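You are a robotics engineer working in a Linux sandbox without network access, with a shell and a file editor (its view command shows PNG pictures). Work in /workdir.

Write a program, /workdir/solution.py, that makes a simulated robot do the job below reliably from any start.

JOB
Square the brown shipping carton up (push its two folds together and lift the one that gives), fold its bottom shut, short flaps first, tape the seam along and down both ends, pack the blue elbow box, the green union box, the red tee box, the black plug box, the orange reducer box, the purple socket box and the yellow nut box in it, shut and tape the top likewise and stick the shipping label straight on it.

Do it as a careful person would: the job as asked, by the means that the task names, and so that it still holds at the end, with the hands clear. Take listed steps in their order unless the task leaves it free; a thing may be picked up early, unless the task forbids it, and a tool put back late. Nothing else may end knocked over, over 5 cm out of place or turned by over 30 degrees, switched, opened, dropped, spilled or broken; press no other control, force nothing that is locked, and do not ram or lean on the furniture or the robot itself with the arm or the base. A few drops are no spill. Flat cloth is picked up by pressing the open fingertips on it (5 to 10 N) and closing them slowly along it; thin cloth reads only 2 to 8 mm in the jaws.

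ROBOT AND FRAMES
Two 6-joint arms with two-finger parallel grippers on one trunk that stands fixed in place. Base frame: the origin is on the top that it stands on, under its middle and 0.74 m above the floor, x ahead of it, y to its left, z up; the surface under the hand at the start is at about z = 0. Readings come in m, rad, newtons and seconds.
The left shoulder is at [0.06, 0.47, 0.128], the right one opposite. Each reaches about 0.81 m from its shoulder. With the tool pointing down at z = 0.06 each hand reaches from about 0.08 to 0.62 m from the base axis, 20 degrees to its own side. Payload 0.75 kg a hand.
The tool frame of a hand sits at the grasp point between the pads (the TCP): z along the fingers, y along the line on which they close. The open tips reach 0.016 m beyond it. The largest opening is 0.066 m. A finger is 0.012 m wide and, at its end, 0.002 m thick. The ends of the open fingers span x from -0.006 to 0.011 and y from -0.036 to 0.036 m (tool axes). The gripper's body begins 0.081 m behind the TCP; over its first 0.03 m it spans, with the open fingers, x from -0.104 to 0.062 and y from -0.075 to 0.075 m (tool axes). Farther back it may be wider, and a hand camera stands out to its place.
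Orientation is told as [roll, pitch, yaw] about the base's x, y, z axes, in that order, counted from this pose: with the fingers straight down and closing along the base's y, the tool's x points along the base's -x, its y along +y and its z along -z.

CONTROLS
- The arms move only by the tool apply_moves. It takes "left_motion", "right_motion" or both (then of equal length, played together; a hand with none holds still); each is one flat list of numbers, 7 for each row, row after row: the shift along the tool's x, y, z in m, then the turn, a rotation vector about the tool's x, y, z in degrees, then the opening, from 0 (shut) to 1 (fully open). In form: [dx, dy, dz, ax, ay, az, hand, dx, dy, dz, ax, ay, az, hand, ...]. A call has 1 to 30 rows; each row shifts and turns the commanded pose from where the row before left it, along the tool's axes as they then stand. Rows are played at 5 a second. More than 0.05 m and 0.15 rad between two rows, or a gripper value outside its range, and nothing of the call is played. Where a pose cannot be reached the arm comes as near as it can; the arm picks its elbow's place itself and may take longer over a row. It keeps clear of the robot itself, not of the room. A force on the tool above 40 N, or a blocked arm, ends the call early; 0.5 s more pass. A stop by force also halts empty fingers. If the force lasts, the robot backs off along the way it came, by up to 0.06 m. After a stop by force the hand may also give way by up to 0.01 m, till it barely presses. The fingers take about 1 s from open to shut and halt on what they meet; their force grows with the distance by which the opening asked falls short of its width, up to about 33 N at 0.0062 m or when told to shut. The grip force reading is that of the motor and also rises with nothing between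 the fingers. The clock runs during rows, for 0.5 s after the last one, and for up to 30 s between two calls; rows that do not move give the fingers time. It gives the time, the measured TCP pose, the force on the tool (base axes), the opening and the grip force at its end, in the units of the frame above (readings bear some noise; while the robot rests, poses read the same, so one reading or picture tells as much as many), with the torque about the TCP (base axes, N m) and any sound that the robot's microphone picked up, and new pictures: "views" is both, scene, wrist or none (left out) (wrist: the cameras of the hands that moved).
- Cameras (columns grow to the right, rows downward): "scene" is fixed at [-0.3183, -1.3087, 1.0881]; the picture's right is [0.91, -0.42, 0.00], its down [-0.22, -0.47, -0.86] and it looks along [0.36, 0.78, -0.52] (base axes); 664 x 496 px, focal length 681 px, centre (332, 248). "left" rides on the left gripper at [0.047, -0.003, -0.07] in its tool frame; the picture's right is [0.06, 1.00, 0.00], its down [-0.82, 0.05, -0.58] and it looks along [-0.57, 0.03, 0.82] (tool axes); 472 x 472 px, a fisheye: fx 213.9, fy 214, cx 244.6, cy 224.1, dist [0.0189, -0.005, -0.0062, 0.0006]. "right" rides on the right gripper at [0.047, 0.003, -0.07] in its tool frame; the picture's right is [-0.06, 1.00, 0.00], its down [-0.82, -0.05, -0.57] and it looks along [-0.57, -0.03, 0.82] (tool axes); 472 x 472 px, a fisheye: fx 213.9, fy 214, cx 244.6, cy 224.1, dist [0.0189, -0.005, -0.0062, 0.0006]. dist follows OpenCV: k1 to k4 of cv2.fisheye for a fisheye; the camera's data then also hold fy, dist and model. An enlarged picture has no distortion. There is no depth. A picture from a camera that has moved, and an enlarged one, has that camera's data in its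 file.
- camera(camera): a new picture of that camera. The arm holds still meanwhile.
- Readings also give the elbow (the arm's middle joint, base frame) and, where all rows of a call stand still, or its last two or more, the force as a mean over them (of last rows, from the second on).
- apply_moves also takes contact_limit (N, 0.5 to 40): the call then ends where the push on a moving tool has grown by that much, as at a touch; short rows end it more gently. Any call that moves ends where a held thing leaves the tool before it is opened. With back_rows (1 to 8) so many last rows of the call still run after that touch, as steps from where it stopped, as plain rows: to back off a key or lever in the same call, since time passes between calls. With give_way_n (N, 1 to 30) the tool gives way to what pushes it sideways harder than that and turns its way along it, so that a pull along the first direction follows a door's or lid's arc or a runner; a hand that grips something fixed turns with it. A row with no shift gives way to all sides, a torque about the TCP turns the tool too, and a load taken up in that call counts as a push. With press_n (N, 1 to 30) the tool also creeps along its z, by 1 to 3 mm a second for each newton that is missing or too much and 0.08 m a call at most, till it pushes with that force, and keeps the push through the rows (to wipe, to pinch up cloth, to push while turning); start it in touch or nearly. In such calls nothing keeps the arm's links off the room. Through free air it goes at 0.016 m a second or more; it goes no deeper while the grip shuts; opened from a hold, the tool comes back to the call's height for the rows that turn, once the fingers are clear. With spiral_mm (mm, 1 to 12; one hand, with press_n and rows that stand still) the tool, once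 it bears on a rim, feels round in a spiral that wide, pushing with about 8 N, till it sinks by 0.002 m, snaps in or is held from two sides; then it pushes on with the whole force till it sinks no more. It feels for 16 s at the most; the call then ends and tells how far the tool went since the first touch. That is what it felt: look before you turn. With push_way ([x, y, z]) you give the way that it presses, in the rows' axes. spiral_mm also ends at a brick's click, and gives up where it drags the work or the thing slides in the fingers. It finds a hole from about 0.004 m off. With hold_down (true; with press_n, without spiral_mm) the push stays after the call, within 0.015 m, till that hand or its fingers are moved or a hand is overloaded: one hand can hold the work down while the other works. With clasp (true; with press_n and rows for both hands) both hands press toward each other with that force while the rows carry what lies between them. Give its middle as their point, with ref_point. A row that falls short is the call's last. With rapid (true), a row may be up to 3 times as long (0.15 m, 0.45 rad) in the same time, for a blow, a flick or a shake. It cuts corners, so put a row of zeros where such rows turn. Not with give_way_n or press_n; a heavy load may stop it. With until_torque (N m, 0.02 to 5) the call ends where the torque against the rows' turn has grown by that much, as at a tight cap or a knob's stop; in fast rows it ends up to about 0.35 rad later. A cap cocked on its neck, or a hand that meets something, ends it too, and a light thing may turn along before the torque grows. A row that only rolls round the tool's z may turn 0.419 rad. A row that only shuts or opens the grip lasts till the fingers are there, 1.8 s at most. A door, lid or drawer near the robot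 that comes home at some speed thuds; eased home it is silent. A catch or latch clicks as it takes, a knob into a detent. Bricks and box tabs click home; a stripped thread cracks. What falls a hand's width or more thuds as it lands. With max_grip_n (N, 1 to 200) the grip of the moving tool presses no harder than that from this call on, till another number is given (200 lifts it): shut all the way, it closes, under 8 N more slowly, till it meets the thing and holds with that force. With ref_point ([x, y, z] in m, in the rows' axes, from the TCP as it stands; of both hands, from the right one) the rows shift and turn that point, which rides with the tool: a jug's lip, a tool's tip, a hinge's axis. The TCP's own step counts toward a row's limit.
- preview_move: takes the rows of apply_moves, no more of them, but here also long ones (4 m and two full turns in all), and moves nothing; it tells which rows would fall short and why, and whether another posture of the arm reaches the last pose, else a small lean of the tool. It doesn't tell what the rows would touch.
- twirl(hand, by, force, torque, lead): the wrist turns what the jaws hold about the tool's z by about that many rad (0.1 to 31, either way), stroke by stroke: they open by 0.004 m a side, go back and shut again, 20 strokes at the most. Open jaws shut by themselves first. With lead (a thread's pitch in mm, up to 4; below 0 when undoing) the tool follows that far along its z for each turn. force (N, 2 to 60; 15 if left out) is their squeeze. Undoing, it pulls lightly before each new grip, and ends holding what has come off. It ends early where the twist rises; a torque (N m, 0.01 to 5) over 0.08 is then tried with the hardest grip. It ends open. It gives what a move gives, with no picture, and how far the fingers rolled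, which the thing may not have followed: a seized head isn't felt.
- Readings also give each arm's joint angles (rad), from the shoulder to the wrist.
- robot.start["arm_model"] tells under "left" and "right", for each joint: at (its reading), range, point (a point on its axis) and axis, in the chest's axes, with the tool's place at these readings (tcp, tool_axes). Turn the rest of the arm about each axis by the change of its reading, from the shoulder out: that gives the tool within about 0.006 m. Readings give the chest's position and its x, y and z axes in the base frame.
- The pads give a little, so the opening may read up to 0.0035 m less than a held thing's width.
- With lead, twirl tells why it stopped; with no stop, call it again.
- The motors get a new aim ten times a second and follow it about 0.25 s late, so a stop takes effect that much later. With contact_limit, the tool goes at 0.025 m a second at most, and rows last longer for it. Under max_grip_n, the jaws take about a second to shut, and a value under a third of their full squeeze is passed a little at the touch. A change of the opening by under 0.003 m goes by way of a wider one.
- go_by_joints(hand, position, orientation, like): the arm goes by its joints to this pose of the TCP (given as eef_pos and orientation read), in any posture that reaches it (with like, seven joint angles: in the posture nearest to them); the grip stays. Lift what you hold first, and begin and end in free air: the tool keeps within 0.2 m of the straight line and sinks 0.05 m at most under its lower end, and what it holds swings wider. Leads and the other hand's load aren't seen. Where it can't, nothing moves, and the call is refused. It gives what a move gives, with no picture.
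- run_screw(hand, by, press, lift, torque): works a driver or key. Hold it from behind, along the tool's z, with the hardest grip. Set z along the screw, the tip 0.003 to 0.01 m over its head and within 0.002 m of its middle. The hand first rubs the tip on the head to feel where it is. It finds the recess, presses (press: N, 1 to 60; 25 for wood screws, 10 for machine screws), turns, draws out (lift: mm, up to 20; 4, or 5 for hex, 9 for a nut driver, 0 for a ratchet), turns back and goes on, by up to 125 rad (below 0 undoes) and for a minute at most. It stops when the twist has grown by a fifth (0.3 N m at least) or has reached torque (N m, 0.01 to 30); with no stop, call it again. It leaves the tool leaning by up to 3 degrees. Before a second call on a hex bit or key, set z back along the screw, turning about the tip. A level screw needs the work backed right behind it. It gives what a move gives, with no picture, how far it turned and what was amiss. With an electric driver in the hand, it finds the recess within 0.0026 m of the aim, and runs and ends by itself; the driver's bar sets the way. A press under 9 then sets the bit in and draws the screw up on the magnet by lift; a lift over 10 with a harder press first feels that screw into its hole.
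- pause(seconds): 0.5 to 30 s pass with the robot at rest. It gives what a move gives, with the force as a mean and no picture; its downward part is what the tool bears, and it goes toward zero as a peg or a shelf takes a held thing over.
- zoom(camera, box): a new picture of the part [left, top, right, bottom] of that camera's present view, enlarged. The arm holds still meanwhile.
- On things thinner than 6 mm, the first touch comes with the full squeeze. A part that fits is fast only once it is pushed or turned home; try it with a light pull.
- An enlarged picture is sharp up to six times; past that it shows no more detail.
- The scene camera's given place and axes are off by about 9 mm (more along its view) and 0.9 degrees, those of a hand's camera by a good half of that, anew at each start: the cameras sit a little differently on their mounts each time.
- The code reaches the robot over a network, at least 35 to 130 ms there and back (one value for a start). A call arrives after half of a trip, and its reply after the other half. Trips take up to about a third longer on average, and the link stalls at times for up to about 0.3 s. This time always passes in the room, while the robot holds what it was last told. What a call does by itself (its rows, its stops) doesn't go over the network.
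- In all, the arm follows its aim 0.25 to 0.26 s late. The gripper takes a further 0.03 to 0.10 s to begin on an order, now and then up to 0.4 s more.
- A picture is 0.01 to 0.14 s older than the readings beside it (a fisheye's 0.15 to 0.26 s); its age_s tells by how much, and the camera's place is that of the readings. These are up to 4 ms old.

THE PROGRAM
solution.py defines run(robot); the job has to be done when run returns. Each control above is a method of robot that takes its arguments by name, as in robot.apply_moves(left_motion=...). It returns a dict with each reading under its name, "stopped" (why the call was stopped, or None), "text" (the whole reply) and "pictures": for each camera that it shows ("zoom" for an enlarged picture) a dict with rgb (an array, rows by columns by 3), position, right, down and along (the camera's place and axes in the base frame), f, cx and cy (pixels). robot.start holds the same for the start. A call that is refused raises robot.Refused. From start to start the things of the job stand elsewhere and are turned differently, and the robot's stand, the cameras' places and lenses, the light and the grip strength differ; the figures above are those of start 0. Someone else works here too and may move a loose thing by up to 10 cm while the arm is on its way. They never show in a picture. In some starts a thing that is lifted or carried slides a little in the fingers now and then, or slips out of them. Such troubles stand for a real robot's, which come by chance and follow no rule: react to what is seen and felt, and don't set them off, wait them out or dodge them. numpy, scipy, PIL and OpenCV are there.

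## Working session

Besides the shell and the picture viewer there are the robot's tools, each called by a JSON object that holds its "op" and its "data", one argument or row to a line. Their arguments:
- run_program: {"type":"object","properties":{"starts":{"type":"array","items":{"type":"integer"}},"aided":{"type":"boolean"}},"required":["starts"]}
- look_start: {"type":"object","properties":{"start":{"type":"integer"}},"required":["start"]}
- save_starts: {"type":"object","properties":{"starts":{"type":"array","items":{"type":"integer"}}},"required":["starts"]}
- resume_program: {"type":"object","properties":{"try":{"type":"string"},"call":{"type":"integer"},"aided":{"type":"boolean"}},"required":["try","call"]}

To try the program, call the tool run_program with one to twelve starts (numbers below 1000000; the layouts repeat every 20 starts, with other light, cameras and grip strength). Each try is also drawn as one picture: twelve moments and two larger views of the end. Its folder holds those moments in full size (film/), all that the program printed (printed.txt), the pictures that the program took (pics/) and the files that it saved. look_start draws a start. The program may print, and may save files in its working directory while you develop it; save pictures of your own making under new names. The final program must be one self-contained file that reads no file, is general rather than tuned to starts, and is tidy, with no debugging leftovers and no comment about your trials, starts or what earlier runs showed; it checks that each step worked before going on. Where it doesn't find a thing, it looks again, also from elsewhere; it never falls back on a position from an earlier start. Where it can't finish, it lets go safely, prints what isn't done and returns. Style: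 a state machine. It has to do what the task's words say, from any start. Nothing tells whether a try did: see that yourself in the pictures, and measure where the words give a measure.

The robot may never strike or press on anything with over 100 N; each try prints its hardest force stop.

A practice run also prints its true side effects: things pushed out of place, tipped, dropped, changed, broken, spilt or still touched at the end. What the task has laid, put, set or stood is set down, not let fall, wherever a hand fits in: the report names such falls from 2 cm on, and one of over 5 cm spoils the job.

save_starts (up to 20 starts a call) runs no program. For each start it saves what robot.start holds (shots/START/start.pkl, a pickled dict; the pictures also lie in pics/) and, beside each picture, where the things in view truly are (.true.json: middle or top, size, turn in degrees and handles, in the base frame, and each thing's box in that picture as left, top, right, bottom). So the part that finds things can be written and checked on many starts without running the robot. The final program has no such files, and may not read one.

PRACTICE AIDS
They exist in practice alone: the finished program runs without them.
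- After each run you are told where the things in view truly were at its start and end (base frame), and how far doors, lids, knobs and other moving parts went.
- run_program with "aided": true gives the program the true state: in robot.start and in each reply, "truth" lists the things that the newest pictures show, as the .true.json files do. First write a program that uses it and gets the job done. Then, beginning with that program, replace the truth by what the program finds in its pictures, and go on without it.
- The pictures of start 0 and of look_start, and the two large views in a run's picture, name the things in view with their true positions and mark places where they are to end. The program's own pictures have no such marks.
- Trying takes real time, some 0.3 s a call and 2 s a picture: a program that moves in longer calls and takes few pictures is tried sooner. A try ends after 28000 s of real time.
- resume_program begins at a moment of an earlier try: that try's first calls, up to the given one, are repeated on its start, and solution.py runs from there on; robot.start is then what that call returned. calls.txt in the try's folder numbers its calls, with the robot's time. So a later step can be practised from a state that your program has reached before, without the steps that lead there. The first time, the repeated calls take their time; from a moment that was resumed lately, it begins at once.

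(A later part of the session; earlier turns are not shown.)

```bash
cd /workdir; cat src/f_arms.py
```

```text
# ---------------------------------------------------------------- moving the arms

Pose = collections.namedtuple("Pose", "p R opening", defaults=(None, None, None))
TIP_AT = np.array([0.003, 0, TIP])
GUN_FLATNESS = 0.48  # carried flatter than this, the gun twists out of true by its own weight


def tip_pose(point, R, opening=None):
    """The pose that brings the middle of the fingertips to a point."""
    return Pose(point - R @ TIP_AT, R, opening)


def between(a, b, t):
    return Pose(a.p + t * (b.p - a.p), a.R @ rot(t * rotvec(a.R.T @ b.R)), b.opening)


def steps_between(a, b, step, angle):
    return max(1, int(np.ceil(max(norm(b.p - a.p) / step, norm(rotvec(a.R.T @ b.R)) / angle) - 1e-6)))


def joint_leg(a, b, step):
    """Postures from a to b; where the wrist straightens, it alone moves, since its roll is not defined there."""
    corners = [a, b]
    if a[4] * b[4] < 0:
        straight, bend = a + (b - a) * a[4] / (a[4] - b[4]), np.eye(6)[4] * np.sign(a[4])
        corners = [a, straight + min(0.2, abs(a[4])) * bend, straight - min(0.2, abs(b[4])) * bend, b]
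    parts = [np.linspace(u, v, int(np.abs((v - u) * [2, 2, 1.7, 0.9, 1, 0.7]).max() / step) + 2)[1:]
             for u, v in zip(corners, corners[1:])]
    return np.vstack(parts)


class Room:
    """What one arm has to keep clear of."""

    def __init__(self, arms, hand, ignore=(), touch=(), other=True):
        """Things, or (thing, part) pairs, can be ignored; those to touch concern all but the fingers and their load."""
        belief, self.hand = arms.belief, hand
        self.opening = max(arms.opening[hand], arms.width(hand))
        self.carried, self.base = arms.carried(hand), belief.base(hand)
        solids, self.touched = ARM_BASE[hand] + ARM_BASE[OTHER[hand]] + POLE + arms.keep_out, []
        for name in belief.things():
            if name not in belief.holder and name not in ignore:
                own = [solid for i, solid in enumerate(belief.solids([name])) if (name, i) not in ignore]
                self.touched += range(len(solids), len(solids) + len(own)) if name in touch else []
                solids = solids + own
        self.halves = np.array([solid.half for solid, _, _ in solids])
        self.axes = np.hstack([R for _, R, _ in solids])
        self.origins = np.concatenate([p @ R for _, R, p in solids])
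        self.walls, self.guard, self.has_gun = arms.walls, arms.guard, belief.held_by(hand) == "gun"
        self.other = arms.balls(OTHER[hand])[None] if other else None

    def balls(self, q, opening=None):
        balls = arm_balls(self.hand, q, self.opening if opening is None else opening, self.carried)
        balls[..., :3] = balls[..., :3] @ self.base[0].T + self.base[1]
        return balls

    def guard_gaps(self, balls):
        """The robot will not bring a hand into a cylinder round its own shoulder."""
        balls = balls[:, UPPER_BALLS:LOAD.start]
        away = balls[..., :3] - SHOULDER[self.hand]
        outside = np.stack([np.linalg.norm(away[..., :2], axis=2) - self.guard, away[..., 2]], axis=2)
        return (distance_outside(outside) - balls[..., 3]).min(axis=1)

    def gaps(self, q, opening=None, on_bench=False):
        """The least free space round the arm in each of an array of true postures."""
        balls = self.balls(q, opening)
        centres, radii = balls[..., :3], balls[..., 3]
        outside = np.abs(centres @ self.axes - self.origins).reshape(*radii.shape, -1, 3) - self.halves
        gaps = distance_outside(outside) - radii[..., None]
        gaps[:, :UPPER_BALLS, :len(ARM_BASE[self.hand])] = 1
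        gaps[:, :, :2 * len(ARM_BASE[self.hand]) + len(POLE)] -= 0.008
        gaps[:, FINGERS, self.touched] = gaps[:, LOAD, self.touched] = 1
        above = centres[..., 2] - radii
        if on_bench:
            above[:, FINGERS] = above[:, LOAD] = 1
        least = [gaps.min(axis=(1, 2)), above.min(axis=1),
                 ((self.walls - centres[..., :2]).min(axis=2) - radii).min(axis=1),
                 ball_gaps(balls[:, :ARM_BALLS - 2], balls[:, ARM_BALLS:]), self.guard_gaps(balls)]
        if self.has_gun and not on_bench:
            flatness = np.abs(unit(centres[:, -1] - centres[:, -2])[:, 2])
            least.append(0.022 + 0.15 * (GUN_FLATNESS - flatness))
        if self.other is not None:
            least.append(ball_gaps(balls, self.other))
        return np.min(least, axis=0)

    def route(self, start, goal, rng):
        """Corners of a clear path in joint space (a two-sided random tree, then shortened), or None."""
        end_gaps = self.gaps(np.array([start, goal]))

        def clear(a, b):
            q = joint_leg(a, b, 0.07)
            needed = np.minimum.reduce([np.full(len(q), 0.022)] + [
                gap - 0.002 + 0.03 * np.abs(q - end).max(axis=1) for end, gap in zip((start, goal), end_gaps)])
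            return all((self.gaps(q[k::3]) >= needed[k::3]).all() for k in range(min(3, len(q))))

        def branch(tree, k):
            return (branch(tree, tree[k][1]) if k else []) + [tree[k][0]]

        def nearest(tree, q):
            return int(np.argmin([np.abs(node - q).sum() for node, _ in tree]))

        if clear(start, goal):
            return [start, goal]
        trees = [[(start, 0)], [(goal, 0)]]
        for k in range(700):
            tree, far = trees[k % 2], trees[1 - k % 2]
            aim = start + (goal - start) * rng.random() + rng.normal(size=6) * [0.5, 0.4, 0.4, 0.7, 0.7, 0.9] * (0.6 + k / 250)
            parent = nearest(tree, aim)
            stride = aim - tree[parent][0]
            q = tree[parent][0] + stride * min(1, rng.choice([0.25, 0.6, 1.5]) / np.abs(stride).max())
            if joint_margin(q) < 0.08 or q[2] < 0.35 or abs(q[4]) < 0.2 or not clear(tree[parent][0], q):
                continue
            tree.append((q, parent))
            joint = nearest(far, q)
            if clear(q, far[joint][0]):
                path = branch(tree, len(tree) - 1) + branch(far, joint)[::-1]
                return self.shorten(path[::-1] if k % 2 else path, clear)
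        return None

    @staticmethod
    def shorten(path, clear):
        short, i = [path[0]], 0
        while i < len(path) - 1:
            i = next(j for j in range(len(path) - 1, i, -1) if j == i + 1 or clear(path[i], path[j]))
            short.append(path[i])
        for _ in range(2):
            for i in range(1, len(short) - 1):
                q = (2 * short[i] + short[i - 1] + short[i + 1]) / 4
                if abs(q[4]) > 0.2 and clear(short[i - 1], q) and clear(q, short[i + 1]):
                    short[i] = q
        return short


Choice = collections.namedtuple("Choice", "score start postures openings option")


class Arms:
    """Moves the true hands: the reading errors and the joints' lag are allowed for."""

    def __init__(self, robot, belief):
        self.robot, self.belief, self.reply = robot, belief, robot.start
        self.rng = np.random.default_rng(0)
        self.walls, self.guard, self.keep_out = np.array([0.665, 0.585]), 0.115, []
        self.opening = {h: min(FULL_OPENING, self.reply[h + "_width"]) for h in HANDS}
        self.command, self.aim, self.way, self.adrift = {}, {}, {}, set()
        self.heard, self.held_width, self.shunned = "", {}, []
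        self.take(self.reply)
        for h in HANDS:
            self.start_from_reading(h)

    def take(self, reply):
        self.reply = {k: v for k, v in reply.items() if k != "pictures"}
        self.heard += reply.get("text") or ""
        for h in HANDS:
            joints = read_joints(reply, h)
            exact = inverse(h, *read_pose(reply, h), joints)
            self.belief.note_posture(h, joints if exact is None or np.abs(exact - joints).max() > 0.02 else exact)
            self.belief.set(h + " fingers", [max(0, reply[h + "_width"])], [0.0003])

    def settle(self, hand, picture):
        """A hand camera's picture tells where the arm has come to rest."""
        R = frame(picture["along"], np.array(picture["down"], float)) @ CAMERA_AXES[hand].T
        q = inverse(hand, np.array(picture["position"]) - R @ CAMERA_AT[hand], R, self.belief.read[hand])
        if q is not None and np.abs(q - self.belief.read[hand]).max() < 0.2:
            self.belief.note_posture(hand, q)

    def start_from_reading(self, hand):
        self.command[hand] = read_pose(self.reply, hand)
        self.aim[hand], self.way[hand] = self.belief.read[hand].copy(), np.zeros(6)
        self.adrift.add(hand)

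    def width(self, hand):
        return self.reply[hand + "_width"]

    def posture(self, hand):
        """The true posture that an arm aims at."""
        return self.aim[hand] + self.belief.joint_error(hand, self.aim[hand])

    def pose_of(self, hand, q):
        p, R = forward(hand, q)
        base_R, base_p = self.belief.base(hand)
        return Pose(base_R @ p + base_p, base_R @ R, self.opening[hand])

    def pose(self, hand):
        return self.pose_of(hand, self.posture(hand))

    def held_back(self, hand):
        """Where the TCP is less where it aims: a few millimetres in free air, more against something."""
        return forward(hand, self.belief.read[hand])[0] - forward(hand, self.aim[hand])[0]

    def postures_for(self, hand, pose):
        base_R, base_p = self.belief.base(hand)
        return postures(hand, (pose.p - base_p) @ base_R, base_R.T @ pose.R)

    def solve(self, hand, pose, near):
        q = min(self.postures_for(hand, pose), key=lambda q: np.abs(q - near).sum(), default=None)
        return None if q is None or np.abs(q - near).max() > 1.6 else q

    def carried(self, hand):
        """Balls round what a hand holds, in its tool frame."""
        balls = []
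        for name, holder in self.belief.holder.items():
            if holder == hand and name in CARRIED_BALLS:
                state, own = self.belief[name], CARRIED_BALLS[name]
                balls.append(np.column_stack([state[:3] + own[:, :3] @ attitude(state).T, own[:, 3]]))
        return balls

    def balls(self, hand):
        balls = arm_balls(hand, self.belief.true_joints(hand), self.width(hand), self.carried(hand))[0]
        base_R, base_p = self.belief.base(hand)
        balls[:, :3] = balls[:, :3] @ base_R.T + base_p
        return balls

    def limit_margin(self, hand, q):
        """Room to the joints' limits and to a stretched elbow, whose friction under load would read as a large force."""
        q = np.atleast_2d(q) - self.belief[hand][OFFSET]
        elbow = 0.65 * (q[:, 2].min() - 0.92) if self.belief.held_by(hand) == "gun" else q[:, 2].min() - 0.3
        return min(joint_margin(q).min(), elbow)

    def rate(self, hand, options, room, count, least=0.001):
        """So many of the best usable ways to play one of the options (cost, poses, ...), the best first."""
        hopes, choices, here = [], [], self.posture(hand)
        for option in options:
            cost, poses = option[:2]
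            for path in self.postures_for(hand, Pose(np.array([pose.p for pose in poses]), np.array([pose.R for pose in poses]))):
                margin = min(self.limit_margin(hand, path), np.abs(path[:, 4]).min() - 0.06)
                if margin > 0.03 and np.abs(np.diff(path, axis=0)).max(initial=0) < 1.6:
                    failed = sum(ramp(np.abs(path - q).max(axis=1).min(), 0.6, 0.15) for h, q in self.shunned if h == hand)
                    hopes.append((min(margin / 0.2, 1), cost + 0.01 * np.abs(path[0] - here).sum() + 0.2 * failed, path, option))
        for ease, cost, path, option in sorted(hopes, key=lambda hope: hope[1] - hope[0]):
            if len(choices) >= count and choices[count - 1].score >= ease - cost:
                break
            openings = np.array([pose.opening or 0.0 for pose in option[1]])
            if self.belief.held_by(hand):
                openings = np.maximum(openings, self.width(hand))
            gap = room.gaps(path, openings, on_bench=True).min()
            if gap > least:
                choices.append(Choice(min(ease, gap / 0.02) - cost, path[0], path, openings, option))
                choices.sort(key=lambda choice: -choice.score)
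        return choices[:count]

    def choose(self, options, ignore=(), touch=(), other=True):
        """The best choice for each hand that has options; two hands' poses are paired off and must stay apart."""
        def rank(pair):
            scores = [choice.score for choice, _ in pair]
            return min(scores) + 0.3 * max(scores)

        alone, choices, solid = len(options) == 1, {}, slice(LOAD.start if "label" in self.belief.holder else None)
        for h in sorted(options, reverse=True):
            room = Room(self, h, ignore, touch, other=other and alone)
            choices[h] = [(choice, room.balls(choice.postures, choice.openings)[:, solid])
                          for choice in self.rate(h, options[h], room, 1 if alone else 10)]
            if not choices[h]:
                raise NoWay(f"the {h} arm has no way to do this")
            if alone:
                return {h: choices[h][0][0]}
        best = -np.inf, None
        for pair in sorted(itertools.product(*(choices[h] for h in HANDS)), key=rank, reverse=True):
            gap = ball_gaps(*(balls for _, balls in pair)).min() if rank(pair) + 0.6 > best[0] else 0
            if gap > 0:
                best = max(best, (rank(pair) + 0.6 * min(1, gap / 0.015), pair), key=lambda scored: scored[0])
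        if best[1] is None:
            raise NoWay("the arms have no way to do this together")
        return {h: choice for h, (choice, _) in zip(HANDS, best[1])}

    def play(self, plans, **options):
        """Run rows of (true posture, opening) for one or both hands. Tells whether they ran to their end."""
        count = max(len(plan) for plan in plans.values())
        rows, ways = [], {h: self.way[h] for h in plans}
        last = {h: (Pose(*self.command[h]), self.aim[h]) for h in plans}
        for k in range(count):
            row = {}
            for h, plan in plans.items():
                q, opening = plan[min(k, len(plan) - 1)]
                aim = q - self.belief.joint_error(h, q - self.belief[h][OFFSET])
                ways[h] = np.clip(ways[h] + (aim - last[h][1]) / 0.002, -1, 1)
                lag = joint_lag(gravity_torques(h, aim, self.belief.load[h]), ways[h])
                row[h] = Pose(*forward(h, aim - lag), opening), aim, ways[h]
            parts = max(steps_between(last[h][0], row[h][0], 0.047, 0.145) for h in plans)
            rows += [{h: (between(last[h][0], row[h][0], i / parts), *row[h][1:]) for h in plans}
                     for i in range(1, parts + 1)]
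            last = row
        for first in range(0, len(rows), 30):
            motions = {h + "_motion": [] for h in plans}
            for row in rows[first:first + 30]:
                for h, (pose, self.aim[h], self.way[h]) in row.items():
                    p, R = self.command[h]
                    numbers = np.r_[(pose.p - p) @ R, rotvec(R.T @ pose.R) / DEG, np.clip(pose.opening / FULL_OPENING, 0, 1)]
                    motions[h + "_motion"] += np.round(numbers, 7).tolist()
                    self.command[h], self.opening[h] = pose[:2], pose.opening
            self.take(self.robot.apply_moves(views="none", **motions, **options))
            astray = [h for h in plans if norm(self.held_back(h)) > 0.06
                      or np.abs(self.belief.read[h] - self.aim[h]).max() > 0.6]
            if self.reply["stopped"] or astray:
                for h in HANDS if self.reply["stopped"] else plans:
                    self.start_from_reading(h)
                self.check_loads()
                return False
        self.check_loads()
        return True

    def hold(self, name, hand, spread):
        self.belief.take_up(name, hand, spread)
        self.held_width[hand] = self.width(hand)

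    def check_loads(self):
        for h in HANDS:
            name = self.belief.held_by(h)
            if name and self.width(h) < self.held_width[h] - 0.012:
                raise Slipped(name)

    def follow(self, step=0.02, must=True, **paths):
        """Move on straight lines through true poses; both hands' lists are played stage by stage together."""
        now = {h: self.pose(h) for h in paths}
        near = {h: self.posture(h) for h in paths}
        plans = {h: [] for h in paths}
        for stage in itertools.zip_longest(*paths.values(), fillvalue=Pose()):
            goals = {h: Pose(*(old if new is None else new for old, new in zip(now[h], pose)))
                     for h, pose in zip(paths, stage)}
            count = max(steps_between(now[h], goals[h], step, 0.04 + 3.5 * step) for h in paths)
            for h in paths:
                for i in range(1, count + 1):
                    pose = between(now[h], goals[h], i / count)
                    near[h] = self.solve(h, pose, near[h])
                    if near[h] is None or joint_margin(near[h] - self.belief[h][OFFSET]) < 0.012:
                        raise Trouble(f"the {h} arm cannot follow the path")
                    plans[h].append((near[h], pose.opening))
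            now = goals
        done = self.play(plans)
        if must and not done:
            raise Trouble("a move was stopped: " + str(self.reply["stopped"]))
        return done

    def shun_postures(self):
        """What has just failed is better tried from other postures."""
        self.shunned += [(h, self.posture(h)) for h in HANDS]

    def learn_from_jam(self, hand):
        """A hand that falls short next to its own shoulder has to stay farther from it."""
        room = Room(self, hand)
        gap = room.guard_gaps(room.balls(self.posture(hand)))[0]
        if gap < 0.015:
            self.guard += max(gap, 0) + 0.004

    def grip(self, **openings):
        self.play({h: [(self.posture(h), opening)] * 2 for h, opening in openings.items()})

    def pause(self, seconds):
        self.take(self.robot.pause(seconds=seconds))

    def regain(self, hand):
        """After a stop the robot's own aim is not known exactly; this sets it anew."""
        q = self.aim[hand]
        p, R = forward(hand, q - joint_lag(gravity_torques(hand, q, self.belief.load[hand]), np.zeros(6)))
        state = as_state(p, R @ FINGERS_DOWN)
        like = np.insert(q * ([-1, 1, 1, -1, 1, -1] if hand == "left" else 1), 2, 0)
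        try:
            self.take(self.robot.go_by_joints(hand=hand, position=p.tolist(), orientation=state[[4, 5, 3]].tolist(),
                                              like=like.tolist()))
        except self.robot.Refused:
            return
        self.command[hand] = p, R
        self.adrift.discard(hand)
        if self.reply["stopped"]:
            self.start_from_reading(hand)

    def rows_along(self, hand, path, pace):
        dense = np.vstack([path[:1]] + [joint_leg(a, b, 0.02) for a, b in zip(path, path[1:])])
        elbow, _, tcp, frames = links(hand, dense)
        turned = np.linalg.norm(np.diff(frames[5], axis=0), axis=(1, 2)) / np.sqrt(2)
        effort = np.max([np.linalg.norm(np.diff(tcp, axis=0), axis=1) / 0.04, turned / 0.135,
                         np.abs(np.diff(dense, axis=0)).max(axis=1) / 0.19], axis=0) / pace
        clock = np.r_[0, np.cumsum(effort)]
        count = int(clock[-1]) + 2
        speed = np.minimum(1, np.minimum(np.arange(count), np.arange(count)[::-1]) * 0.6 + 0.5)
        times = np.cumsum(speed) / speed.sum() * clock[-1]
        return np.column_stack([np.interp(times, clock, column) for column in dense.T])

    def travel(self, pace=1.0, ignore=(), **goals):
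        """Bring one or both arms to true postures by planned paths that touch nothing."""
        for attempt in range(3):
            for h in goals:
                if h in self.adrift and Room(self, h, ignore).gaps(self.posture(h))[0] > 0.012:
                    self.regain(h)
            if all(self.run_plan(plan) for plan in self.plan(goals, pace, ignore)):
                short = [h for h in goals if norm(self.held_back(h)) > 0.012 + 0.03 * self.belief.load[h]]
                if not short:
                    return
                for h in short:
                    self.start_from_reading(h)
        raise Trouble("an arm did not arrive")

    def run_plan(self, plan):
        """Play rows of postures. Arms that meet something go back a little the way they came."""
        plan = {h: np.vstack([self.posture(h), rows]) for h, rows in plan.items()}
        done = self.play({h: [(q, self.opening[h]) for q in rows[1:]] for h, rows in plan.items()})
        stopped = self.reply["stopped"]
        if stopped:
            reached = {h: np.abs(rows - self.posture(h)).sum(axis=1).argmin() for h, rows in plan.items()}
            self.play({h: [(q, self.opening[h]) for q in plan[h][:max(k, 1)][::-1][:4]] for h, k in reached.items()})
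            if "upper arm" in stopped:
                self.walls[1] -= 0.01
            raise Trouble("an arm met something on its way")
        return done

    def plan(self, goals, pace, ignore):
        """Rows for the arms in turn, or for both at once where they stay well apart."""
        for order in itertools.permutations(goals):
            plans, rooms = {}, {}
            for h in order:
                rooms[h] = Room(self, h, ignore)
                if plans:
                    rooms[h].other = rooms[OTHER[h]].balls(goals[OTHER[h]])
                path = rooms[h].route(self.posture(h), goals[h], self.rng)
                if path is None:
                    break
                plans[h] = self.rows_along(h, np.array(path), pace)
            else:
                if len(plans) == 2:
                    k = np.arange(max(len(rows) for rows in plans.values()))
                    gaps = ball_gaps(*(rooms[h].balls(plans[h][np.minimum(k, len(plans[h]) - 1)]) for h in HANDS))
                    if gaps.min() >= min(0.04, gaps[0], gaps[-1]):
                        return [plans]
                return [{h: plans[h]} for h in order]
        raise NoPath("no clear path")
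```

```bash
cd /workdir; cat src/h_handwork.py src/n_turning.py src/y_job.py
```

```text
# ---------------------------------------------------------------- what all the skills share

BENCH_MIDDLE = np.array([0.3, 0.0, 0.0])


def vantage(target, azimuth, pitch, distance, roll=0.0, opening=FULL_OPENING):
    """The pose from which a hand's camera sees a point just clear of the fingers."""
    sight = heading(azimuth, pitch)
    R = rot(sight * roll * DEG) @ frame(sight, heading(azimuth + 90)) @ turn(1, 15 * DEG)
    return Pose(target - distance * sight - R @ CAMERA_AT["left"], R, opening)


def rolled(R, flip):
    return R @ HALF_ROLL if flip else R


class Script:
    """Named stages of poses for one or both hands."""

    def __init__(self, arms, stages, variants):
        self.arms, self.stages, self.variants = arms, stages, variants

    def run(self, *names, step=0.012, slack=None, must=True):
        """Play stages; slack is how far a hand may be held back at the end of each before it counts as jammed."""
        for name in names:
            paths = {h: stages[name] for h, stages in self.stages.items() if stages.get(name)}
            self.arms.follow(step=step, must=must, **paths)
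            for h in paths:
                if slack and norm(self.arms.held_back(h)) > slack:
                    self.arms.learn_from_jam(h)
                    raise Trouble(f"the {h} hand jammed at '{name}'")

    def press(self, name, limit):
        """Play a stage of both hands, its end in short steps, until one is held back that far. Tells whether none was."""
        paths = {h: stages[name] for h, stages in self.stages.items()}
        steps = [{h: path[:-2] for h, path in paths.items()}]
        steps += [{h: [between(path[k - 1], path[k], share)] for h, path in paths.items()} for k in (-2, -1) for share in (0.5, 1)]
        for step in steps:
            self.arms.follow(step=0.01, **step)
            if max(norm(self.arms.held_back(h)) for h in paths) > limit + 0.005 * (step is steps[-1]):
                return False
        return True


class Handwork:
    def __init__(self, robot):
        self.robot, self.belief = robot, Belief()
        self.arms = Arms(robot, self.belief)
        self.eyes = Eyes(robot, self.arms)

    def open_to(self, openings):
        changed = {h: opening for h, opening in openings.items()
                   if abs(opening - self.arms.opening[h]) > 0.001 and not self.belief.held_by(h)}
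        if changed:
            self.arms.grip(**changed)

    def go(self, choices):
        """Travel to the first poses of the choices. An idle arm that is in the way steps aside."""
        self.open_to({h: choice.option[1][0].opening for h, choice in choices.items()})
        pace = 0.6 if "gun" in self.belief.holder or "label" in self.belief.holder else 1.0
        goals = {h: choice.start for h, choice in choices.items()}
        for h, choice in choices.items():
            if OTHER[h] not in choices:
                room = Room(self.arms, h)
                if ball_gaps(room.balls(choice.postures, choice.openings), room.other).min() < 0.05:
                    self.rest(OTHER[h])
        try:
            self.arms.travel(pace, **goals)
        except NoPath:
            self.rest(*HANDS)
            self.arms.travel(pace, **goals)

    def rest(self, *hands):
        """Bring hands out of the way, each over its own side of the bench."""
        for h in hands:
            spots = [(0.01 * k, [Pose(np.array([x, y * SIDE[h], z]), turn(1, -lean * DEG) @ FINGERS_DOWN, self.arms.opening[h])])
                     for k, (z, x, y, lean) in enumerate(itertools.product((0.24, 0.3), (0.36, 0.3), (0.42, 0.36), (20, 45)))]
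            choice = self.arms.choose({h: spots}, other=False)[h]
            self.arms.travel(0.6 if self.belief.held_by(h) else 1.0, **{h: choice.start})

    def face(self, target, hands, attempt=0, distance=0.3, pitch=45):
        """Turn hand cameras on a point, from another side at each attempt."""
        options = {}
        for h in hands:
            bearing = azimuth_of(target - SHOULDER[h]) + (0, 30, -30, 55)[attempt % 4] * SIDE[h]
            options[h] = [(abs(aside) / 200 + abs(steeper) / 150 + abs(share - 1),
                           [vantage(target, bearing + aside, min(88, pitch + steeper), share * distance)])
                          for aside in (0, -25, 25, -55, 55) for steeper in (0, 15, -15, 35) for share in (1, 0.8, 1.2)]
        self.go(self.arms.choose(options, other=False))

    def glance(self, name, hands, guesses=()):
        """Look at a thing from where the hands are, and with the scene camera."""
        radius = 0.24 if name in ("carton", "gun") else 0.14
        views = [self.eyes.look(h) for h in hands] + [self.eyes.close_up(self.belief.pose(name)[0], radius)]
        return self.eyes.study(views, guesses=guesses)

    def inspect(self, name, hands=HANDS, guesses=(), pitch=45):
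        """Step back and look a thing over; if it does not show, look from elsewhere."""
        for attempt in range(4):
            target = self.belief.pose(name)[0]
            self.face(target + 0.3 * target[2] * Z, hands, attempt, pitch=pitch)
            match = self.glance(name, hands, guesses)
            if match.confirms(name):
                return match
            self.eyes.tumbled.add(name)
            if name != "carton" and attempt and self.search(name):
                return self.glance(name, hands)
        raise Trouble(f"the {name} is not to be seen")

    def search(self, name):
        """Look the whole bench over for a thing."""
        spots = [np.array([x, y, 0.0]) for y in (0.38, 0.15, -0.2, -0.42) for x in (0.08, 0.25, 0.48)]
        usual = self.belief.pose(name)[0] if name in self.belief else np.array([0.3, 0.35 if name in BOXES else -0.3, 0])
        if self.seen(name, "scene"):
            return True
        for spot in sorted(spots, key=lambda spot: norm(spot - usual)):
            hand = "left" if spot[1] > 0 else "right"
            hand = OTHER[hand] if self.belief.held_by(hand) else hand
            try:
                self.face(spot, [hand], pitch=60)
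            except Trouble:
                continue
            if self.seen(name, hand):
                return True
        return False

    def seen(self, name, camera):
        views = [self.eyes.look(camera)]
        return self.eyes.seek(name, views) and self.eyes.study(views).confirms(name)

    def options(self, maker, variants):
        """Options for Arms.choose from a maker of stages; the two hands' stages are padded to equal length."""
        if not all(variants.values()):
            raise NoWay("there is no way to choose from")
        made = {h: [(cost, maker(h, *variant), variant) for cost, *variant in variants[h]] for h in variants}
        samples = [made[h][0][1] for h in made]
        lengths = {name: max(len(stages.get(name, ())) for stages in samples) for name in max(samples, key=len)}

        def flatten(stages):
            poses = []
            for name, length in lengths.items():
                poses += stages.get(name, [])
                poses += poses[-1:] * (length - len(stages.get(name, ())))
            return poses

        return {h: [(cost, flatten(stages), variant) for cost, stages, variant in made[h]] for h in made}

    def score(self, maker, variants, ignore=(), touch=()):
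        """How well the best of the variants suits the arms; -1 if none does."""
        try:
            return min(choice.score for choice in self.arms.choose(self.options(maker, variants), ignore, touch, False).values())
        except Trouble:
            return -1

    def easiest(self, maker, alternatives, ignore=(), touch=()):
        return max(alternatives, key=lambda variants: self.score(maker, variants, ignore, touch))

    def script(self, maker, variants):
        return Script(self.arms, {h: maker(h, *variant) for h, variant in variants.items()}, variants)

    def prepare(self, name, maker, variants, ignore=(), touch=None):
        """Choose how the hands work on a thing, go to the first poses, and aim anew after a last look.

        The maker gives a hand's stages for a variant; variants lists (cost, *variant) for each hand.
        """
        for _ in range(4):
            choices = self.arms.choose(self.options(maker, variants), ignore, touch or [name], other=False)
            self.go(choices)
            if self.glance(name, list(variants)).doubts(name):
                self.glance(name, list(variants))
            if name in self.eyes.unsure and name not in self.belief.holder:
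                self.inspect(name, list(variants))
                continue
            script = self.script(maker, {h: choice.option[2] for h, choice in choices.items()})
            if all(steps_between(choice.option[1][0], script.stages[h]["hover"][0], 0.02, 8 * DEG) == 1
                   for h, choice in choices.items()):
                return script
        raise Trouble(f"the {name} does not stay in one place")

    def withdraw(self, hand, distance=0.07):
        """Draw a hand back from whatever it is at, by the first way that the arm can go."""
        pose = self.arms.pose(hand)
        back = -pose.R[:, 2]
        ways = (Z, back + 0.7 * Z) if self.belief.held_by(hand) else (back + 0.7 * Z, Z, back)
        for share, way in itertools.product((1, 0.5), ways):
            try:
                return self.arms.follow(must=False, **{hand: [Pose(pose.p + share * distance * unit(way))]})
            except Trouble:
                continue
        return False

    def bear_down(self, hands, depth, least=0.012):
        """Lower fingertips that are near a surface until their aim lies this deep in it."""
        for _ in range(4):
            lacking = {h: depth - self.arms.held_back(h)[2] for h in hands}
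            if max(abs(value) for value in lacking.values()) < 0.0013:
                return
            self.arms.follow(step=0.004, **{h: [Pose(self.arms.pose(h).p - np.clip(value, -least, least) * Z)]
                                            for h, value in lacking.items()})


# ---------------------------------------------------------------- moving the carton between both hands

CARTON_PARTS = [("carton", part) for part in range(12)]
WORK_PLACE, TURNING_PLACE = np.array([0.33, -0.025, -52]), np.array([0.31, -0.04, 0.23])
CLASP_BELOW = 0.011


class Turning(Taping):
    def clasping(self, hand, flip, slant, steep, way, goal):
        """The open fingertips press on both end walls and carry the carton to a place, rolling it over on the way."""
        state = self.belief["carton"]
        first, azimuth = state[:3] - CLASP_BELOW * Z * (-1 if self.upright() else 1), state[3] / DEG
        last = np.r_[goal[:2], ON_BOTTOM + CLASP_BELOW if way else first[2]]
        squeeze = (0.01 if way else 0.006) - 0.0015 * min(2, self.failures[self.task()])

        def at(middle, azimuth, pitch=steep, roll=0.0, gap=-squeeze):
            site = Site(np.r_[middle, azimuth * DEG], hand)
            R = rot(heading(azimuth) * slant * DEG) @ site.axes(0, pitch, roll * SIDE[hand] + 180 * flip)
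            return tip_pose(site.point(-END - CARD / 2 - gap - 0.006 * np.sin(pitch * DEG), 0, 0), R, FULL_OPENING)

        def toward(low, azimuth, t, share, roll):
            return at(low + t * (TURNING_PLACE - low), azimuth + t * (-85 - azimuth), share * steep, roll)

        swing, turned = ((0, 1), (0.3, 1), (0.6, 1), (1, 0.9), (1, 0.45)), 180 * way
        if way:
            carry = ([toward(first + 0.09 * Z, azimuth, t, share, 0) for t, share in swing]
                     + [at(TURNING_PLACE, -85, 0, way * roll) for roll in range(0, 181, 20)]
                     + [toward(last + 0.075 * Z, goal[2], t, share, turned) for t, share in swing[::-1]])
        else:
            carry = [at(first + t * (last - first) + 0.014 * Z, azimuth + t * wrap(goal[2] - azimuth, 360)) for t in (0, 0.5, 1)]
        return {"hover": [at(first + 0.05 * Z, azimuth, gap=0.035)], "meet": [at(first, azimuth, gap=0.02)],
                "squeeze": [at(first, azimuth)], "carry": carry, "down": [at(last - (0.004 if way else 0.001) * Z, goal[2], roll=turned)],
                "leave": [at(last, goal[2], roll=turned, gap=0.018), at(last + 0.07 * Z, goal[2], roll=turned, gap=0.035)]}

    @staticmethod
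    def clasps(way, goal):
        return dict.fromkeys(HANDS, [(abs(slant) / 200 + (steep - 44) / 25, flip, slant, steep, way, goal) for flip in (0, 1)
                                     for slant in (0, 20, -20, 35, -35, 50, -50) for steep in (44, 52)])

    def carry_carton(self, goal, ways):
        """Bring the carton to a place: rolled over by one of the ways (1, -1), or as it is (0)."""
        belief = self.belief
        ignore = CARTON_PARTS + self.packed
        variants = self.easiest(self.clasping, [self.clasps(way, goal) for way in ways], ignore)
        script = self.prepare("carton", self.clasping, variants, ignore)
        script.run("meet", step=0.016, slack=0.012)
        script.run("squeeze", step=0.008)
        before = belief["carton"].copy()
        after = standing_carton(goal, True, skew=np.pi - before[SKEW])
        if ways == (0,):
            after[2], after[4:] = before[2], before[4:]
        belief.set("carton", after, np.r_[carton_noise(0.008, 4, 1.5, [1.5] * 4, 0.2, 0.001), np.full(4, 0.01)])
        self.eyes.doubts = [before]
        for name in set(self.packed) & set(belief.things()):
            p, R = belief.pose(name)
            moved = turn(2, after[3] - before[3])
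            belief.set(name, as_state(after[:3] + moved @ (p - before[:3]), moved @ R), JUST_FOUND)
        script.run("carry", step=0.016)
        script.run("down", "leave", step=0.012)
        self.inspect("carton")

    def upright(self):
        return bool(self.belief["carton"][2] < (ON_BOTTOM + ON_FLAPS) / 2)

    def ease(self, job, place, upright):
        """The planner's score for packing, folding or taping with the carton at a place; -1 if it cannot be done there."""
        belief = self.belief
        with belief.supposing():
            if job == "pack":
                belief["carton"][:] = standing_carton(place, upright, SPLAYED)
                return self.ease_of_packing() + 0.25
            if job == "fold":
                steps = [(self.creasing, self.CREASES, (0, 0), SHORT_FLAPS), (self.straddling, self.STRADDLES, (0, CREASED), UPPER_FLAPS)]
            else:
                steps = [(self.stroking, self.STROKES, (SPRUNG_BACK, TUCKED), UPPER_FLAPS)]
                belief["gun"][:], belief.holder["gun"] = GUN_HELD, "right"
            scores = []
            for maker, variants, folds, flaps in steps:
                belief["carton"][:] = standing_carton(place, upright, *folds)
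                scores.append(self.score(maker, variants, [*flaps, *BOXES], ["carton"]))
            return min(scores)

    def ease_of_carrying(self, place, ways):
        """The planner's score for carrying the carton to a place by one of the ways; with none, for taking it up there."""
        with self.belief.supposing():
            if not ways:
                self.belief["carton"][:] = standing_carton(place, False)
            ignore = CARTON_PARTS + (self.packed if ways else list(BOXES))
            return max(self.score(self.clasping, self.clasps(way, place), ignore) for way in ways or (0,))

    def choose_place(self, jobs, upright, ways=(), wanted=0.75):
        """Find where the carton stands free and suits the first of the jobs, and the others too if possible."""
        obstacles = self.obstacles() + self.belief.solids([n for n in BOXES if ways and n not in self.packed])
        outline = np.vstack([rim(2 * END, 2 * HALF, z) for z in (0.01, 0.06)]
                            + [rim(2 * END, 2 * HALF + 2 * FLAP - 0.02, 0.11)] * upright)
        ranked = []
        for place in map(np.array, itertools.product(np.arange(0.29, 0.38, 0.02), np.arange(-0.06, 0.11, 0.02), range(-74, -33, 4))):
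            gap = gaps_to(placed(outline, place), obstacles).min()
            if gap > 0.01:
                ranked.append((0.1 * norm((place - WORK_PLACE) / [0.04, 0.05, 10]) + 25 * max(0, 0.03 - gap), place))
        best = np.inf, None
        for cost, place in sorted(ranked, key=lambda r: r[0])[:200]:
            for weight, job in zip((3, 1, 1.5), jobs):
                if cost < best[0]:
                    cost += weight * max(0, wanted - self.ease(job, place, upright))
            if cost < best[0]:
                carrying = self.ease_of_carrying(place, ways)
                cost += 12 if carrying == -1 else 2 * max(0, 0.4 - carrying)
            best = min(best, (cost, place), key=lambda r: r[0])
        if best[0] > 12:
            raise Trouble("there is no room to work on the carton")
        return best[1]

    def suit_carton_to(self, *jobs):
        """Shift the carton if the first of the jobs is hard to do where it stands, or has proved so."""
        place, upright = place_of(self.belief["carton"]), self.upright()
        ease = self.ease(jobs[0], place, upright)
        if ease < 0.35 or self.cramped:
            goal = self.choose_place(jobs[:1] if self.cramped else jobs, upright, (0,), 0.95 if self.cramped else 0.75)
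            if self.cramped or self.ease(jobs[0], goal, upright) > ease + 0.15:
                self.cramped = False
                self.carry_carton(goal, (0,))

    def suit_lying_carton(self):
        """Shift the opened carton if the left hand cannot well stand it up from where it lies."""
        state = self.belief["carton"]
        best = self.ease_of_standing_up(state) + 0.15, None
        if best[0] > 0.4:
            return
        obstacles, outline = self.obstacles() + self.belief.solids(BOXES), rim(LENGTH + 0.02, FLAT_DEPTH, 0.03)
        for place in map(np.array, itertools.product((0.27, 0.3, 0.33), (0.1, 0.13, 0.16, 0.19), (-100, -90, -80))):
            if gaps_to(placed(outline, place), obstacles).min() > 0.012:
                ease = self.ease_of_standing_up(lying_carton(place, place[2] * DEG, state[SKEW]))
                if ease > best[0]:
                    best = max(best, (min(ease, self.ease_of_carrying(place, (0,)) + 0.3), place), key=lambda r: r[0])
        if best[1] is not None:
            self.carry_carton(best[1], (0,))


# ---------------------------------------------------------------- the job

class Job(Labelling):
    """A state machine: each state does one step, checks it, and names the next state."""

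    TRIES = 5
    ROUNDS = collections.defaultdict(lambda: 8, fold=16, recover=60)

    def __init__(self, robot):
        super().__init__(robot)
        self.state = self.resumed = "survey"
        self.failures, self.rounds = collections.Counter(), collections.Counter()
        self.side, self.taped, self.dropped = "bottom", set(), set()
        self.packed, self.goal_place = self.eyes.stowed, WORK_PLACE
        self.gun_home = self.gun_left_at = None
        self.cramped = False
        self.open_steps = ["square the carton", "fold the bottom", "tape the bottom", "pack the boxes",
                           "fold the top", "tape the top", "stick the label on straight and flat"]

    def tick_off(self, step):
        if step in self.open_steps:
            self.open_steps.remove(step)

    def do_survey(self):
        self.survey()
        return "make_room"

    def do_make_room(self):
        self.goal_place = self.choose_place(("fold", "tape"), False)
        self.make_room()
        return "square"

    def do_square(self):
        if self.belief["carton"][SKEW] < SQUARE_ENOUGH * DEG:
            self.square()
        return "stand_up"

    def do_stand_up(self):
        if abs(self.belief["carton"][4]) > 10 * DEG:
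            self.suit_lying_carton()
            self.stand_up()
        self.tick_off("square the carton")
        return "fold"

    def do_fold(self):
        if self.folded():
            self.tick_off(f"fold the {self.side}")
            self.suit_carton_to("tape")
            return "take_gun"
        self.suit_carton_to("fold", "tape")
        self.fold_next()
        return "fold"

    def do_take_gun(self):
        self.pick_gun()
        return "tape"

    def do_tape(self):
        if "gun" not in self.belief.holder:
            return "take_gun"
        self.tape()
        self.taped.add(self.side)
        return "return_gun"

    def do_return_gun(self):
        if "gun" not in self.belief.holder:
            self.pick_gun()
        self.put_gun_back()
        if not self.gun_is_home() and self.rounds[self.task()] < 3:
            return "return_gun"
        return "check_tape" if self.side in self.taped else "fold"

    def do_check_tape(self):
        if self.tape_holds():
            self.tick_off(f"tape the {self.side}")
        elif self.failures[self.task()] < 2:
            self.taped.discard(self.side)
            self.eyes.sealed = False
            raise Trouble("the tape has gaps", then="fold")
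        return "turn_over" if self.side == "bottom" else "take_label"

    def do_turn_over(self):
        if not self.upright():
            self.goal_place = self.choose_place(("fold", "tape", "pack"), True, (1, -1))
            self.carry_carton(self.goal_place, (1, -1))
            return "turn_over"
        self.side, self.eyes.sealed = "top", False
        self.eyes.floors = (0, CARTON_FLOOR, CARTON_FLOOR + BOX_SIZE[2])
        return "splay"

    def do_splay(self):
        self.suit_carton_to("fold", "tape", "pack")
        self.bend_long(-85, SPLAYED, hold=10)
        if self.folds()[0].max() > -30:
            raise Trouble("the long flaps do not stay open")
        self.rest("right")
        return "pack"

    def do_pack(self):
        name = next((name for name in BOXES if name not in self.packed), None)
        if name is None:
            self.tick_off("pack the boxes")
            self.belief.absent.update(BOXES)
            return "fold"
        if not self.in_carton(name):
            self.pack_box(name)
        if self.in_carton(name):
            self.packed.append(name)
        return "pack"

    def do_reopen(self):
        """The left hand has found no way into the carton: see to its flaps and its place anew."""
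        if self.belief.held_by("left"):
            self.park_box(self.belief.held_by("left"), self.carton_plots())
        self.expect_flaps(SPLAYED, SPLAYED, 0, doubt=10)
        self.inspect("carton")
        self.suit_carton_to("pack", "fold")
        return "splay"

    def do_take_label(self):
        self.pick_label()
        return "stick_label"

    def do_stick_label(self):
        if "label" in self.belief.holder:
            self.stick_label()
        return "smooth_label"

    def do_smooth_label(self):
        if "label" in self.eyes.unsure:
            self.inspect("label")
        self.smooth_label()
        askew, lifted = self.label_faults()
        if lifted > 0.005 and self.rounds[self.task()] < 3:
            return "smooth_label"
        if askew < 8 and lifted < 0.008:
            self.tick_off("stick the label on straight and flat")
        return "finish"

    def do_finish(self):
        self.rest(*HANDS)
        return "done"

    def do_recover(self):
        """Get the hands clear after trouble, and doubt what they may have pushed."""
        if "carton" in self.belief:
            self.belief.loosen("carton", carton_noise(0.005, 3))
            self.eyes.unsure.add("carton")
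        for h in HANDS:
            if not self.belief.held_by(h) and self.arms.width(h) > self.arms.opening[h] + 0.0015:
                self.arms.grip(**{h: min(FULL_OPENING, self.arms.width(h) + 0.015)})
        for h in HANDS:
            if Room(self.arms, h).gaps(self.arms.posture(h))[0] < 0.02:
                self.withdraw(h)
        return self.resumed

    def do_give_up(self):
        """Lay down what the hands hold, and take them away."""
        for hand in HANDS:
            with contextlib.suppress(Trouble, self.robot.Refused):
                if self.belief.held_by(hand) == "gun":
                    self.put_gun_back()
                elif self.belief.held_by(hand) in BOXES:
                    self.park_box(self.belief.held_by(hand), self.carton_plots())
            with contextlib.suppress(Trouble, self.robot.Refused):
                if self.belief.held_by(hand):
                    self.lay_down(self.belief.held_by(hand), hand)
        for hand in HANDS:
            with contextlib.suppress(Trouble, self.robot.Refused):
                self.rest(hand)
        return "done"

    def task(self):
        return self.state, self.side, len(self.packed)

    def lose(self, name):
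        """A thing has fallen; it may lie anywhere, any way up."""
        self.belief.let_go(name, JUST_FOUND)
        self.belief[name][2] = min(self.belief[name][2], 0.03)
        self.dropped.add(name)
        self.eyes.unsure.add(name)
        self.eyes.tumbled.add(name)

    def after(self, trouble):
        """The state that follows trouble."""
        print(f"{self.state}: {trouble}")
        if isinstance(trouble, Slipped):
            self.lose(trouble.name)
        if self.state == "recover":
            return self.resumed
        self.cramped = isinstance(trouble, NoWay) and self.state in ("fold", "splay", "tape")
        self.failures[self.task()] += 1
        if not isinstance(trouble, (NoWay, Slipped)):
            self.arms.shun_postures()
        self.resumed = self.retry_from(trouble) if self.failures[self.task()] < self.TRIES else "give_up"
        return "recover"

    def retry_from(self, trouble):
        no_way = isinstance(trouble, NoWay)
        if self.state == "tape" and "gun" in self.belief.holder:
            return "return_gun"
        if self.state == "square" and no_way and self.belief["carton"][SKEW] < 7 * DEG:
            return "make_room"
        if self.state == "pack" and no_way and self.belief.held_by("left"):
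            return "reopen"
        return getattr(trouble, "then", None) or self.state

    def step(self):
        self.rounds[self.task()] += 1
        if self.rounds[self.task()] > self.ROUNDS[self.state]:
            self.state = "give_up"
        try:
            if "carton" in self.eyes.unsure and self.state not in ("survey", "recover", "return_gun", "give_up"):
                self.inspect("carton", [h for h in HANDS if not self.belief.held_by(h)], self.eyes.doubts)
            following = getattr(self, "do_" + self.state)()
            if self.state != "recover":
                self.arms.shunned.clear()
            self.state = following
        except (Trouble, self.robot.Refused) as trouble:
            self.state = self.after(trouble)

    def run(self):
        while self.state != "done":
            self.step()
        print("Not done: " + ", ".join(self.open_steps) if self.open_steps else "The carton is packed, sealed and labelled.")


def run(robot):
    Job(robot).run()
```

```bash
cd /workdir; cat dev/tl.sh dev/lg.sh; W=170 dev/tl.sh 084_start31 "TROUBLE" 14 8
```

```text
#!/bin/bash
# tl.sh run_start pattern before after : log lines round the first match
n=$(grep -m${5:-1} -n "$2" /workdir/runs/$1/log.txt | tail -1 | cut -d: -f1); sed -n "$((n-$3)),$((n+$4))p" /workdir/runs/$1/log.txt | sed -e 's/TRUE None yawNone tiltNone aNone//; s/TRUE None/T/; s/TRUE/T/; s/yawNone tiltNone//; s/aNone//; s/  */ /g; s/\[ /[/g; s/ tilt90//; s/ [a-z]B[0-9]*//g; s/the readings are from after the stop.*//; s/ < script_run:[0-9]*//; s/:[0-9][0-9]* </ </g; s/the force on the tool passed its limit//' | grep -v "snap \|stops so far" | cut -c1-${W:-150}
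#!/bin/bash
# lg.sh run_start from to [width] : compact log lines between call numbers
awk -v a=${2:-0} -v b=${3:-99999} '{n=substr($1,2)+0; if(n>=a&&n<=b)print}' /workdir/runs/$1/log.txt | sed -e 's/TRUE None yawNone tiltNone aNone//; s/TRUE None/T/; s/TRUE/T/; s/yawNone tiltNone//; s/aNone//; s/  */ /g; s/\[ /[/g; s/hardest press of base, trunk or arm so far/HP/; s/the readings are from after the stop//g; s/the commanded pose is now the measured one//g' | grep -v "apply_moves stops so far: [0-9]* *$" | cut -c1-${4:-170}
#504 t967 apply_moves heard: rip
#504 t967 edge roller[79 13 13] rot[8 0 -1] r[1 -3 14] w22 T [366 6 52] yaw-49.0 a88 bT90 fT90 lT90 rT90
#505 t970 aside roller[80 13 13] rot[8 1 -2] l[0 3 -2] w0 T yaw-49.0 bT90 fT90 lT90 rT90
#506 t975 apply_moves heard: rip, rip, rip
#506 t975 along roller[-77 12 13] rot[8 1 0] r[1 -3 15] w22 T yaw-49.0 bT90 fT90 lT90 rT90
#507 t978 anchor roller[-76 13 13] rot[8 1 -1] l[1 -3 18] w0 T yaw-49.0 bT90 fT90 lT90 rT90
#508 t981 apply_moves heard: rip
#508 t981 over roller[-115 8 5] rot[6 -18 0] r[-1 0 9] w22 T yaw-49.0 bT90 fT90 lT90 rT90
#509 t984 tilt roller[-142 5 -7] rot[1 -35 1] r[1 0 -3] w22 T yaw-49.0 bT90 fT90 lT90 rT90
#510 t987 meet roller[-122 6 -16] rot[2 -50 2] r[-2 1 -3] w22 T yaw-49.0 bT90 fT90 lT90 rT90
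#511 t989 apply_moves heard: rip
#511 t989 down roller[-123 5 -46] rot[2 -51 5] r[-9 1 -1] w25 T yaw-49.0 bT90 fT90 lT90 rT90
#512 t990 off roller[-149 12 -49] rot[2 -43 5] r[1 0 -4] w25 T yaw-49.0 bT90 fT90 lT90 rT90
#513 t992 apply_moves STOP stopped in row 4 (right hand):  at 40 N (
#513 t992 TROUBLE follow < run < tape < do_tape:3253 :: a move was stopped: stopped in row 4 (right hand):  at 40 N (
#513 t992 ===== recover cpu 90 pics 185 real 1626
#514 t993 tear l[1 1 12] w0 T yaw-49.0 a88 bT90 fT90 lT90 rT90
#515 t994 apply_moves STOP stopped in row 5 (right hand): the arm was blocked; the commanded pose is now the measured one stopped in row 5 (right hand): the arm was block
#515 t994 tear r[0 0 0] w25 T yaw-49.0 a88 bT90 fT90 lT90 rT90
#515 t994 ===== return_gun cpu 90 pics 185 real 1633
#515 t994 go r 0.39 [4, 0, -90] q[-0.4 0.6 1.5 0.7 2. 2.4]
#516 t997 apply_moves STOP stopped in row 6 (right hand):  at 40 N (
#517 t998 apply_moves STOP stopped in row 4 (right hand):  at 40 N (
```

```bash
cd /workdir; for s in 31 32 39 23 30 33; do echo == $s; grep -n "go r .*\[14\]\|go r .*14\]" runs/084_start$s/log.txt | cut -c1-200; done; sed -n 1,60p src/b_arm.py; tail -n +505 runs/084_start31/calls.txt | head -20 | cut -c1-250
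```

```text
== 31
== 32
== 39
== 23
== 30
== 33
# ---------------------------------------------------------------- arm model

ELBOW_AT = np.array([0.0596, 0.0, 0.3])
UPPER_ARM, FOREARM, HAND_LENGTH = norm(ELBOW_AT), 0.3, 0.1997
ELBOW_BEND = np.arctan2(ELBOW_AT[0], ELBOW_AT[2])
JOINT_AXES = (2, 1, 1, 2, 1, 2)
JOINT_LOW = np.array([-3.054, -1.815, 0.035, -3.054, -1.832, -3.054])
JOINT_HIGH = np.array([3.054, 1.2217, 3.106, 3.054, 2.199, 3.054])
SHOULDER = {h: np.array([0.06, 0.47 * SIDE[h], 0.128]) for h in HANDS}
FINGERS_DOWN = np.diag([-1.0, 1.0, -1.0])
FINGERS_LEVEL = frame(X, Y)
HALF_ROLL = np.diag([-1.0, -1.0, 1.0])
TIP = 0.016
FULL_OPENING = 0.066


def links(hand, q):
    """Elbow, wrist, TCP and the frame after each joint, for one posture or an array of them."""
    q = np.asarray(q, float)
    frames = [turn(2, q[..., 0])]
    for j in range(1, 6):
        frames.append(frames[-1] @ turn(JOINT_AXES[j], q[..., j]))
    elbow = SHOULDER[hand] + frames[1] @ ELBOW_AT
    wrist = elbow + FOREARM * frames[2][..., 2]
    return elbow, wrist, wrist + HAND_LENGTH * frames[5][..., 2], frames


def forward(hand, q):
    _, _, tcp, frames = links(hand, q)
    return tcp, frames[5]


def postures(hand, p, R):
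    """The two postures (wrist bent either way) that give a TCP pose, or each of an array of poses; none if out of reach."""
    x, y, z = (p - HAND_LENGTH * R[..., 2] - SHOULDER[hand]).T
    out = np.hypot(x, y)
    dist = np.hypot(out, z)
    if not 0.08 < dist.min() <= dist.max() < UPPER_ARM + FOREARM:
        return []
    bend = np.arccos((dist ** 2 - UPPER_ARM ** 2 - FOREARM ** 2) / (2 * UPPER_ARM * FOREARM))
    lift = np.arctan2(out, z) - ELBOW_BEND - np.arctan2(FOREARM * np.sin(bend), UPPER_ARM + FOREARM * np.cos(bend))
    arm = [np.arctan2(y, x), lift, bend + ELBOW_BEND]
    M = (turn(1, -lift - arm[2]) @ turn(2, -arm[0]) @ R).T
    a, b, c = np.arctan2(M[2, 1], M[2, 0]), np.arccos(np.clip(M[2, 2], -1, 1)), np.arctan2(M[1, 2], -M[0, 2])
    return [np.array(arm + [a, b, c]).T, np.array(arm + [wrap(a + np.pi), -b, wrap(c + np.pi)]).T]


def inverse(hand, p, R, near):
    return min(postures(hand, p, R), key=lambda q: np.abs(q - near).sum(), default=None)


def joint_margin(q):
    return np.minimum(q - JOINT_LOW, JOINT_HIGH - q).min(axis=-1)


def gravity_torques(hand, q, load=0.0):
    elbow, wrist, tcp, frames = links(hand, q)
    R, shoulder = frames[5], SHOULDER[hand]
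    masses = [(0.8, (shoulder + elbow) / 2, 1), (0.7, (elbow + wrist) / 2, 2),
              (0.9, wrist + R @ [-0.01, 0, 0.08], 5), (load, tcp + R @ [0.07, 0, -0.03], 5)]
505 970.4 s apply_moves
506 975.0 s apply_moves
507 977.8 s apply_moves
508 981.2 s apply_moves
509 984.2 s apply_moves
510 986.8 s apply_moves
511 989.0 s apply_moves
512 990.2 s apply_moves
513 991.5 s apply_moves
514 992.9 s apply_moves
515 994.5 s apply_moves
516 996.8 s apply_moves
517 998.2 s apply_moves
518 999.9 s apply_moves
519 1000.7 s go_by_joints
520 1007.8 s apply_moves
521 1014.5 s apply_moves
522 1021.1 s apply_moves
523 1023.1 s apply_moves
524 1023.2 s camera
```

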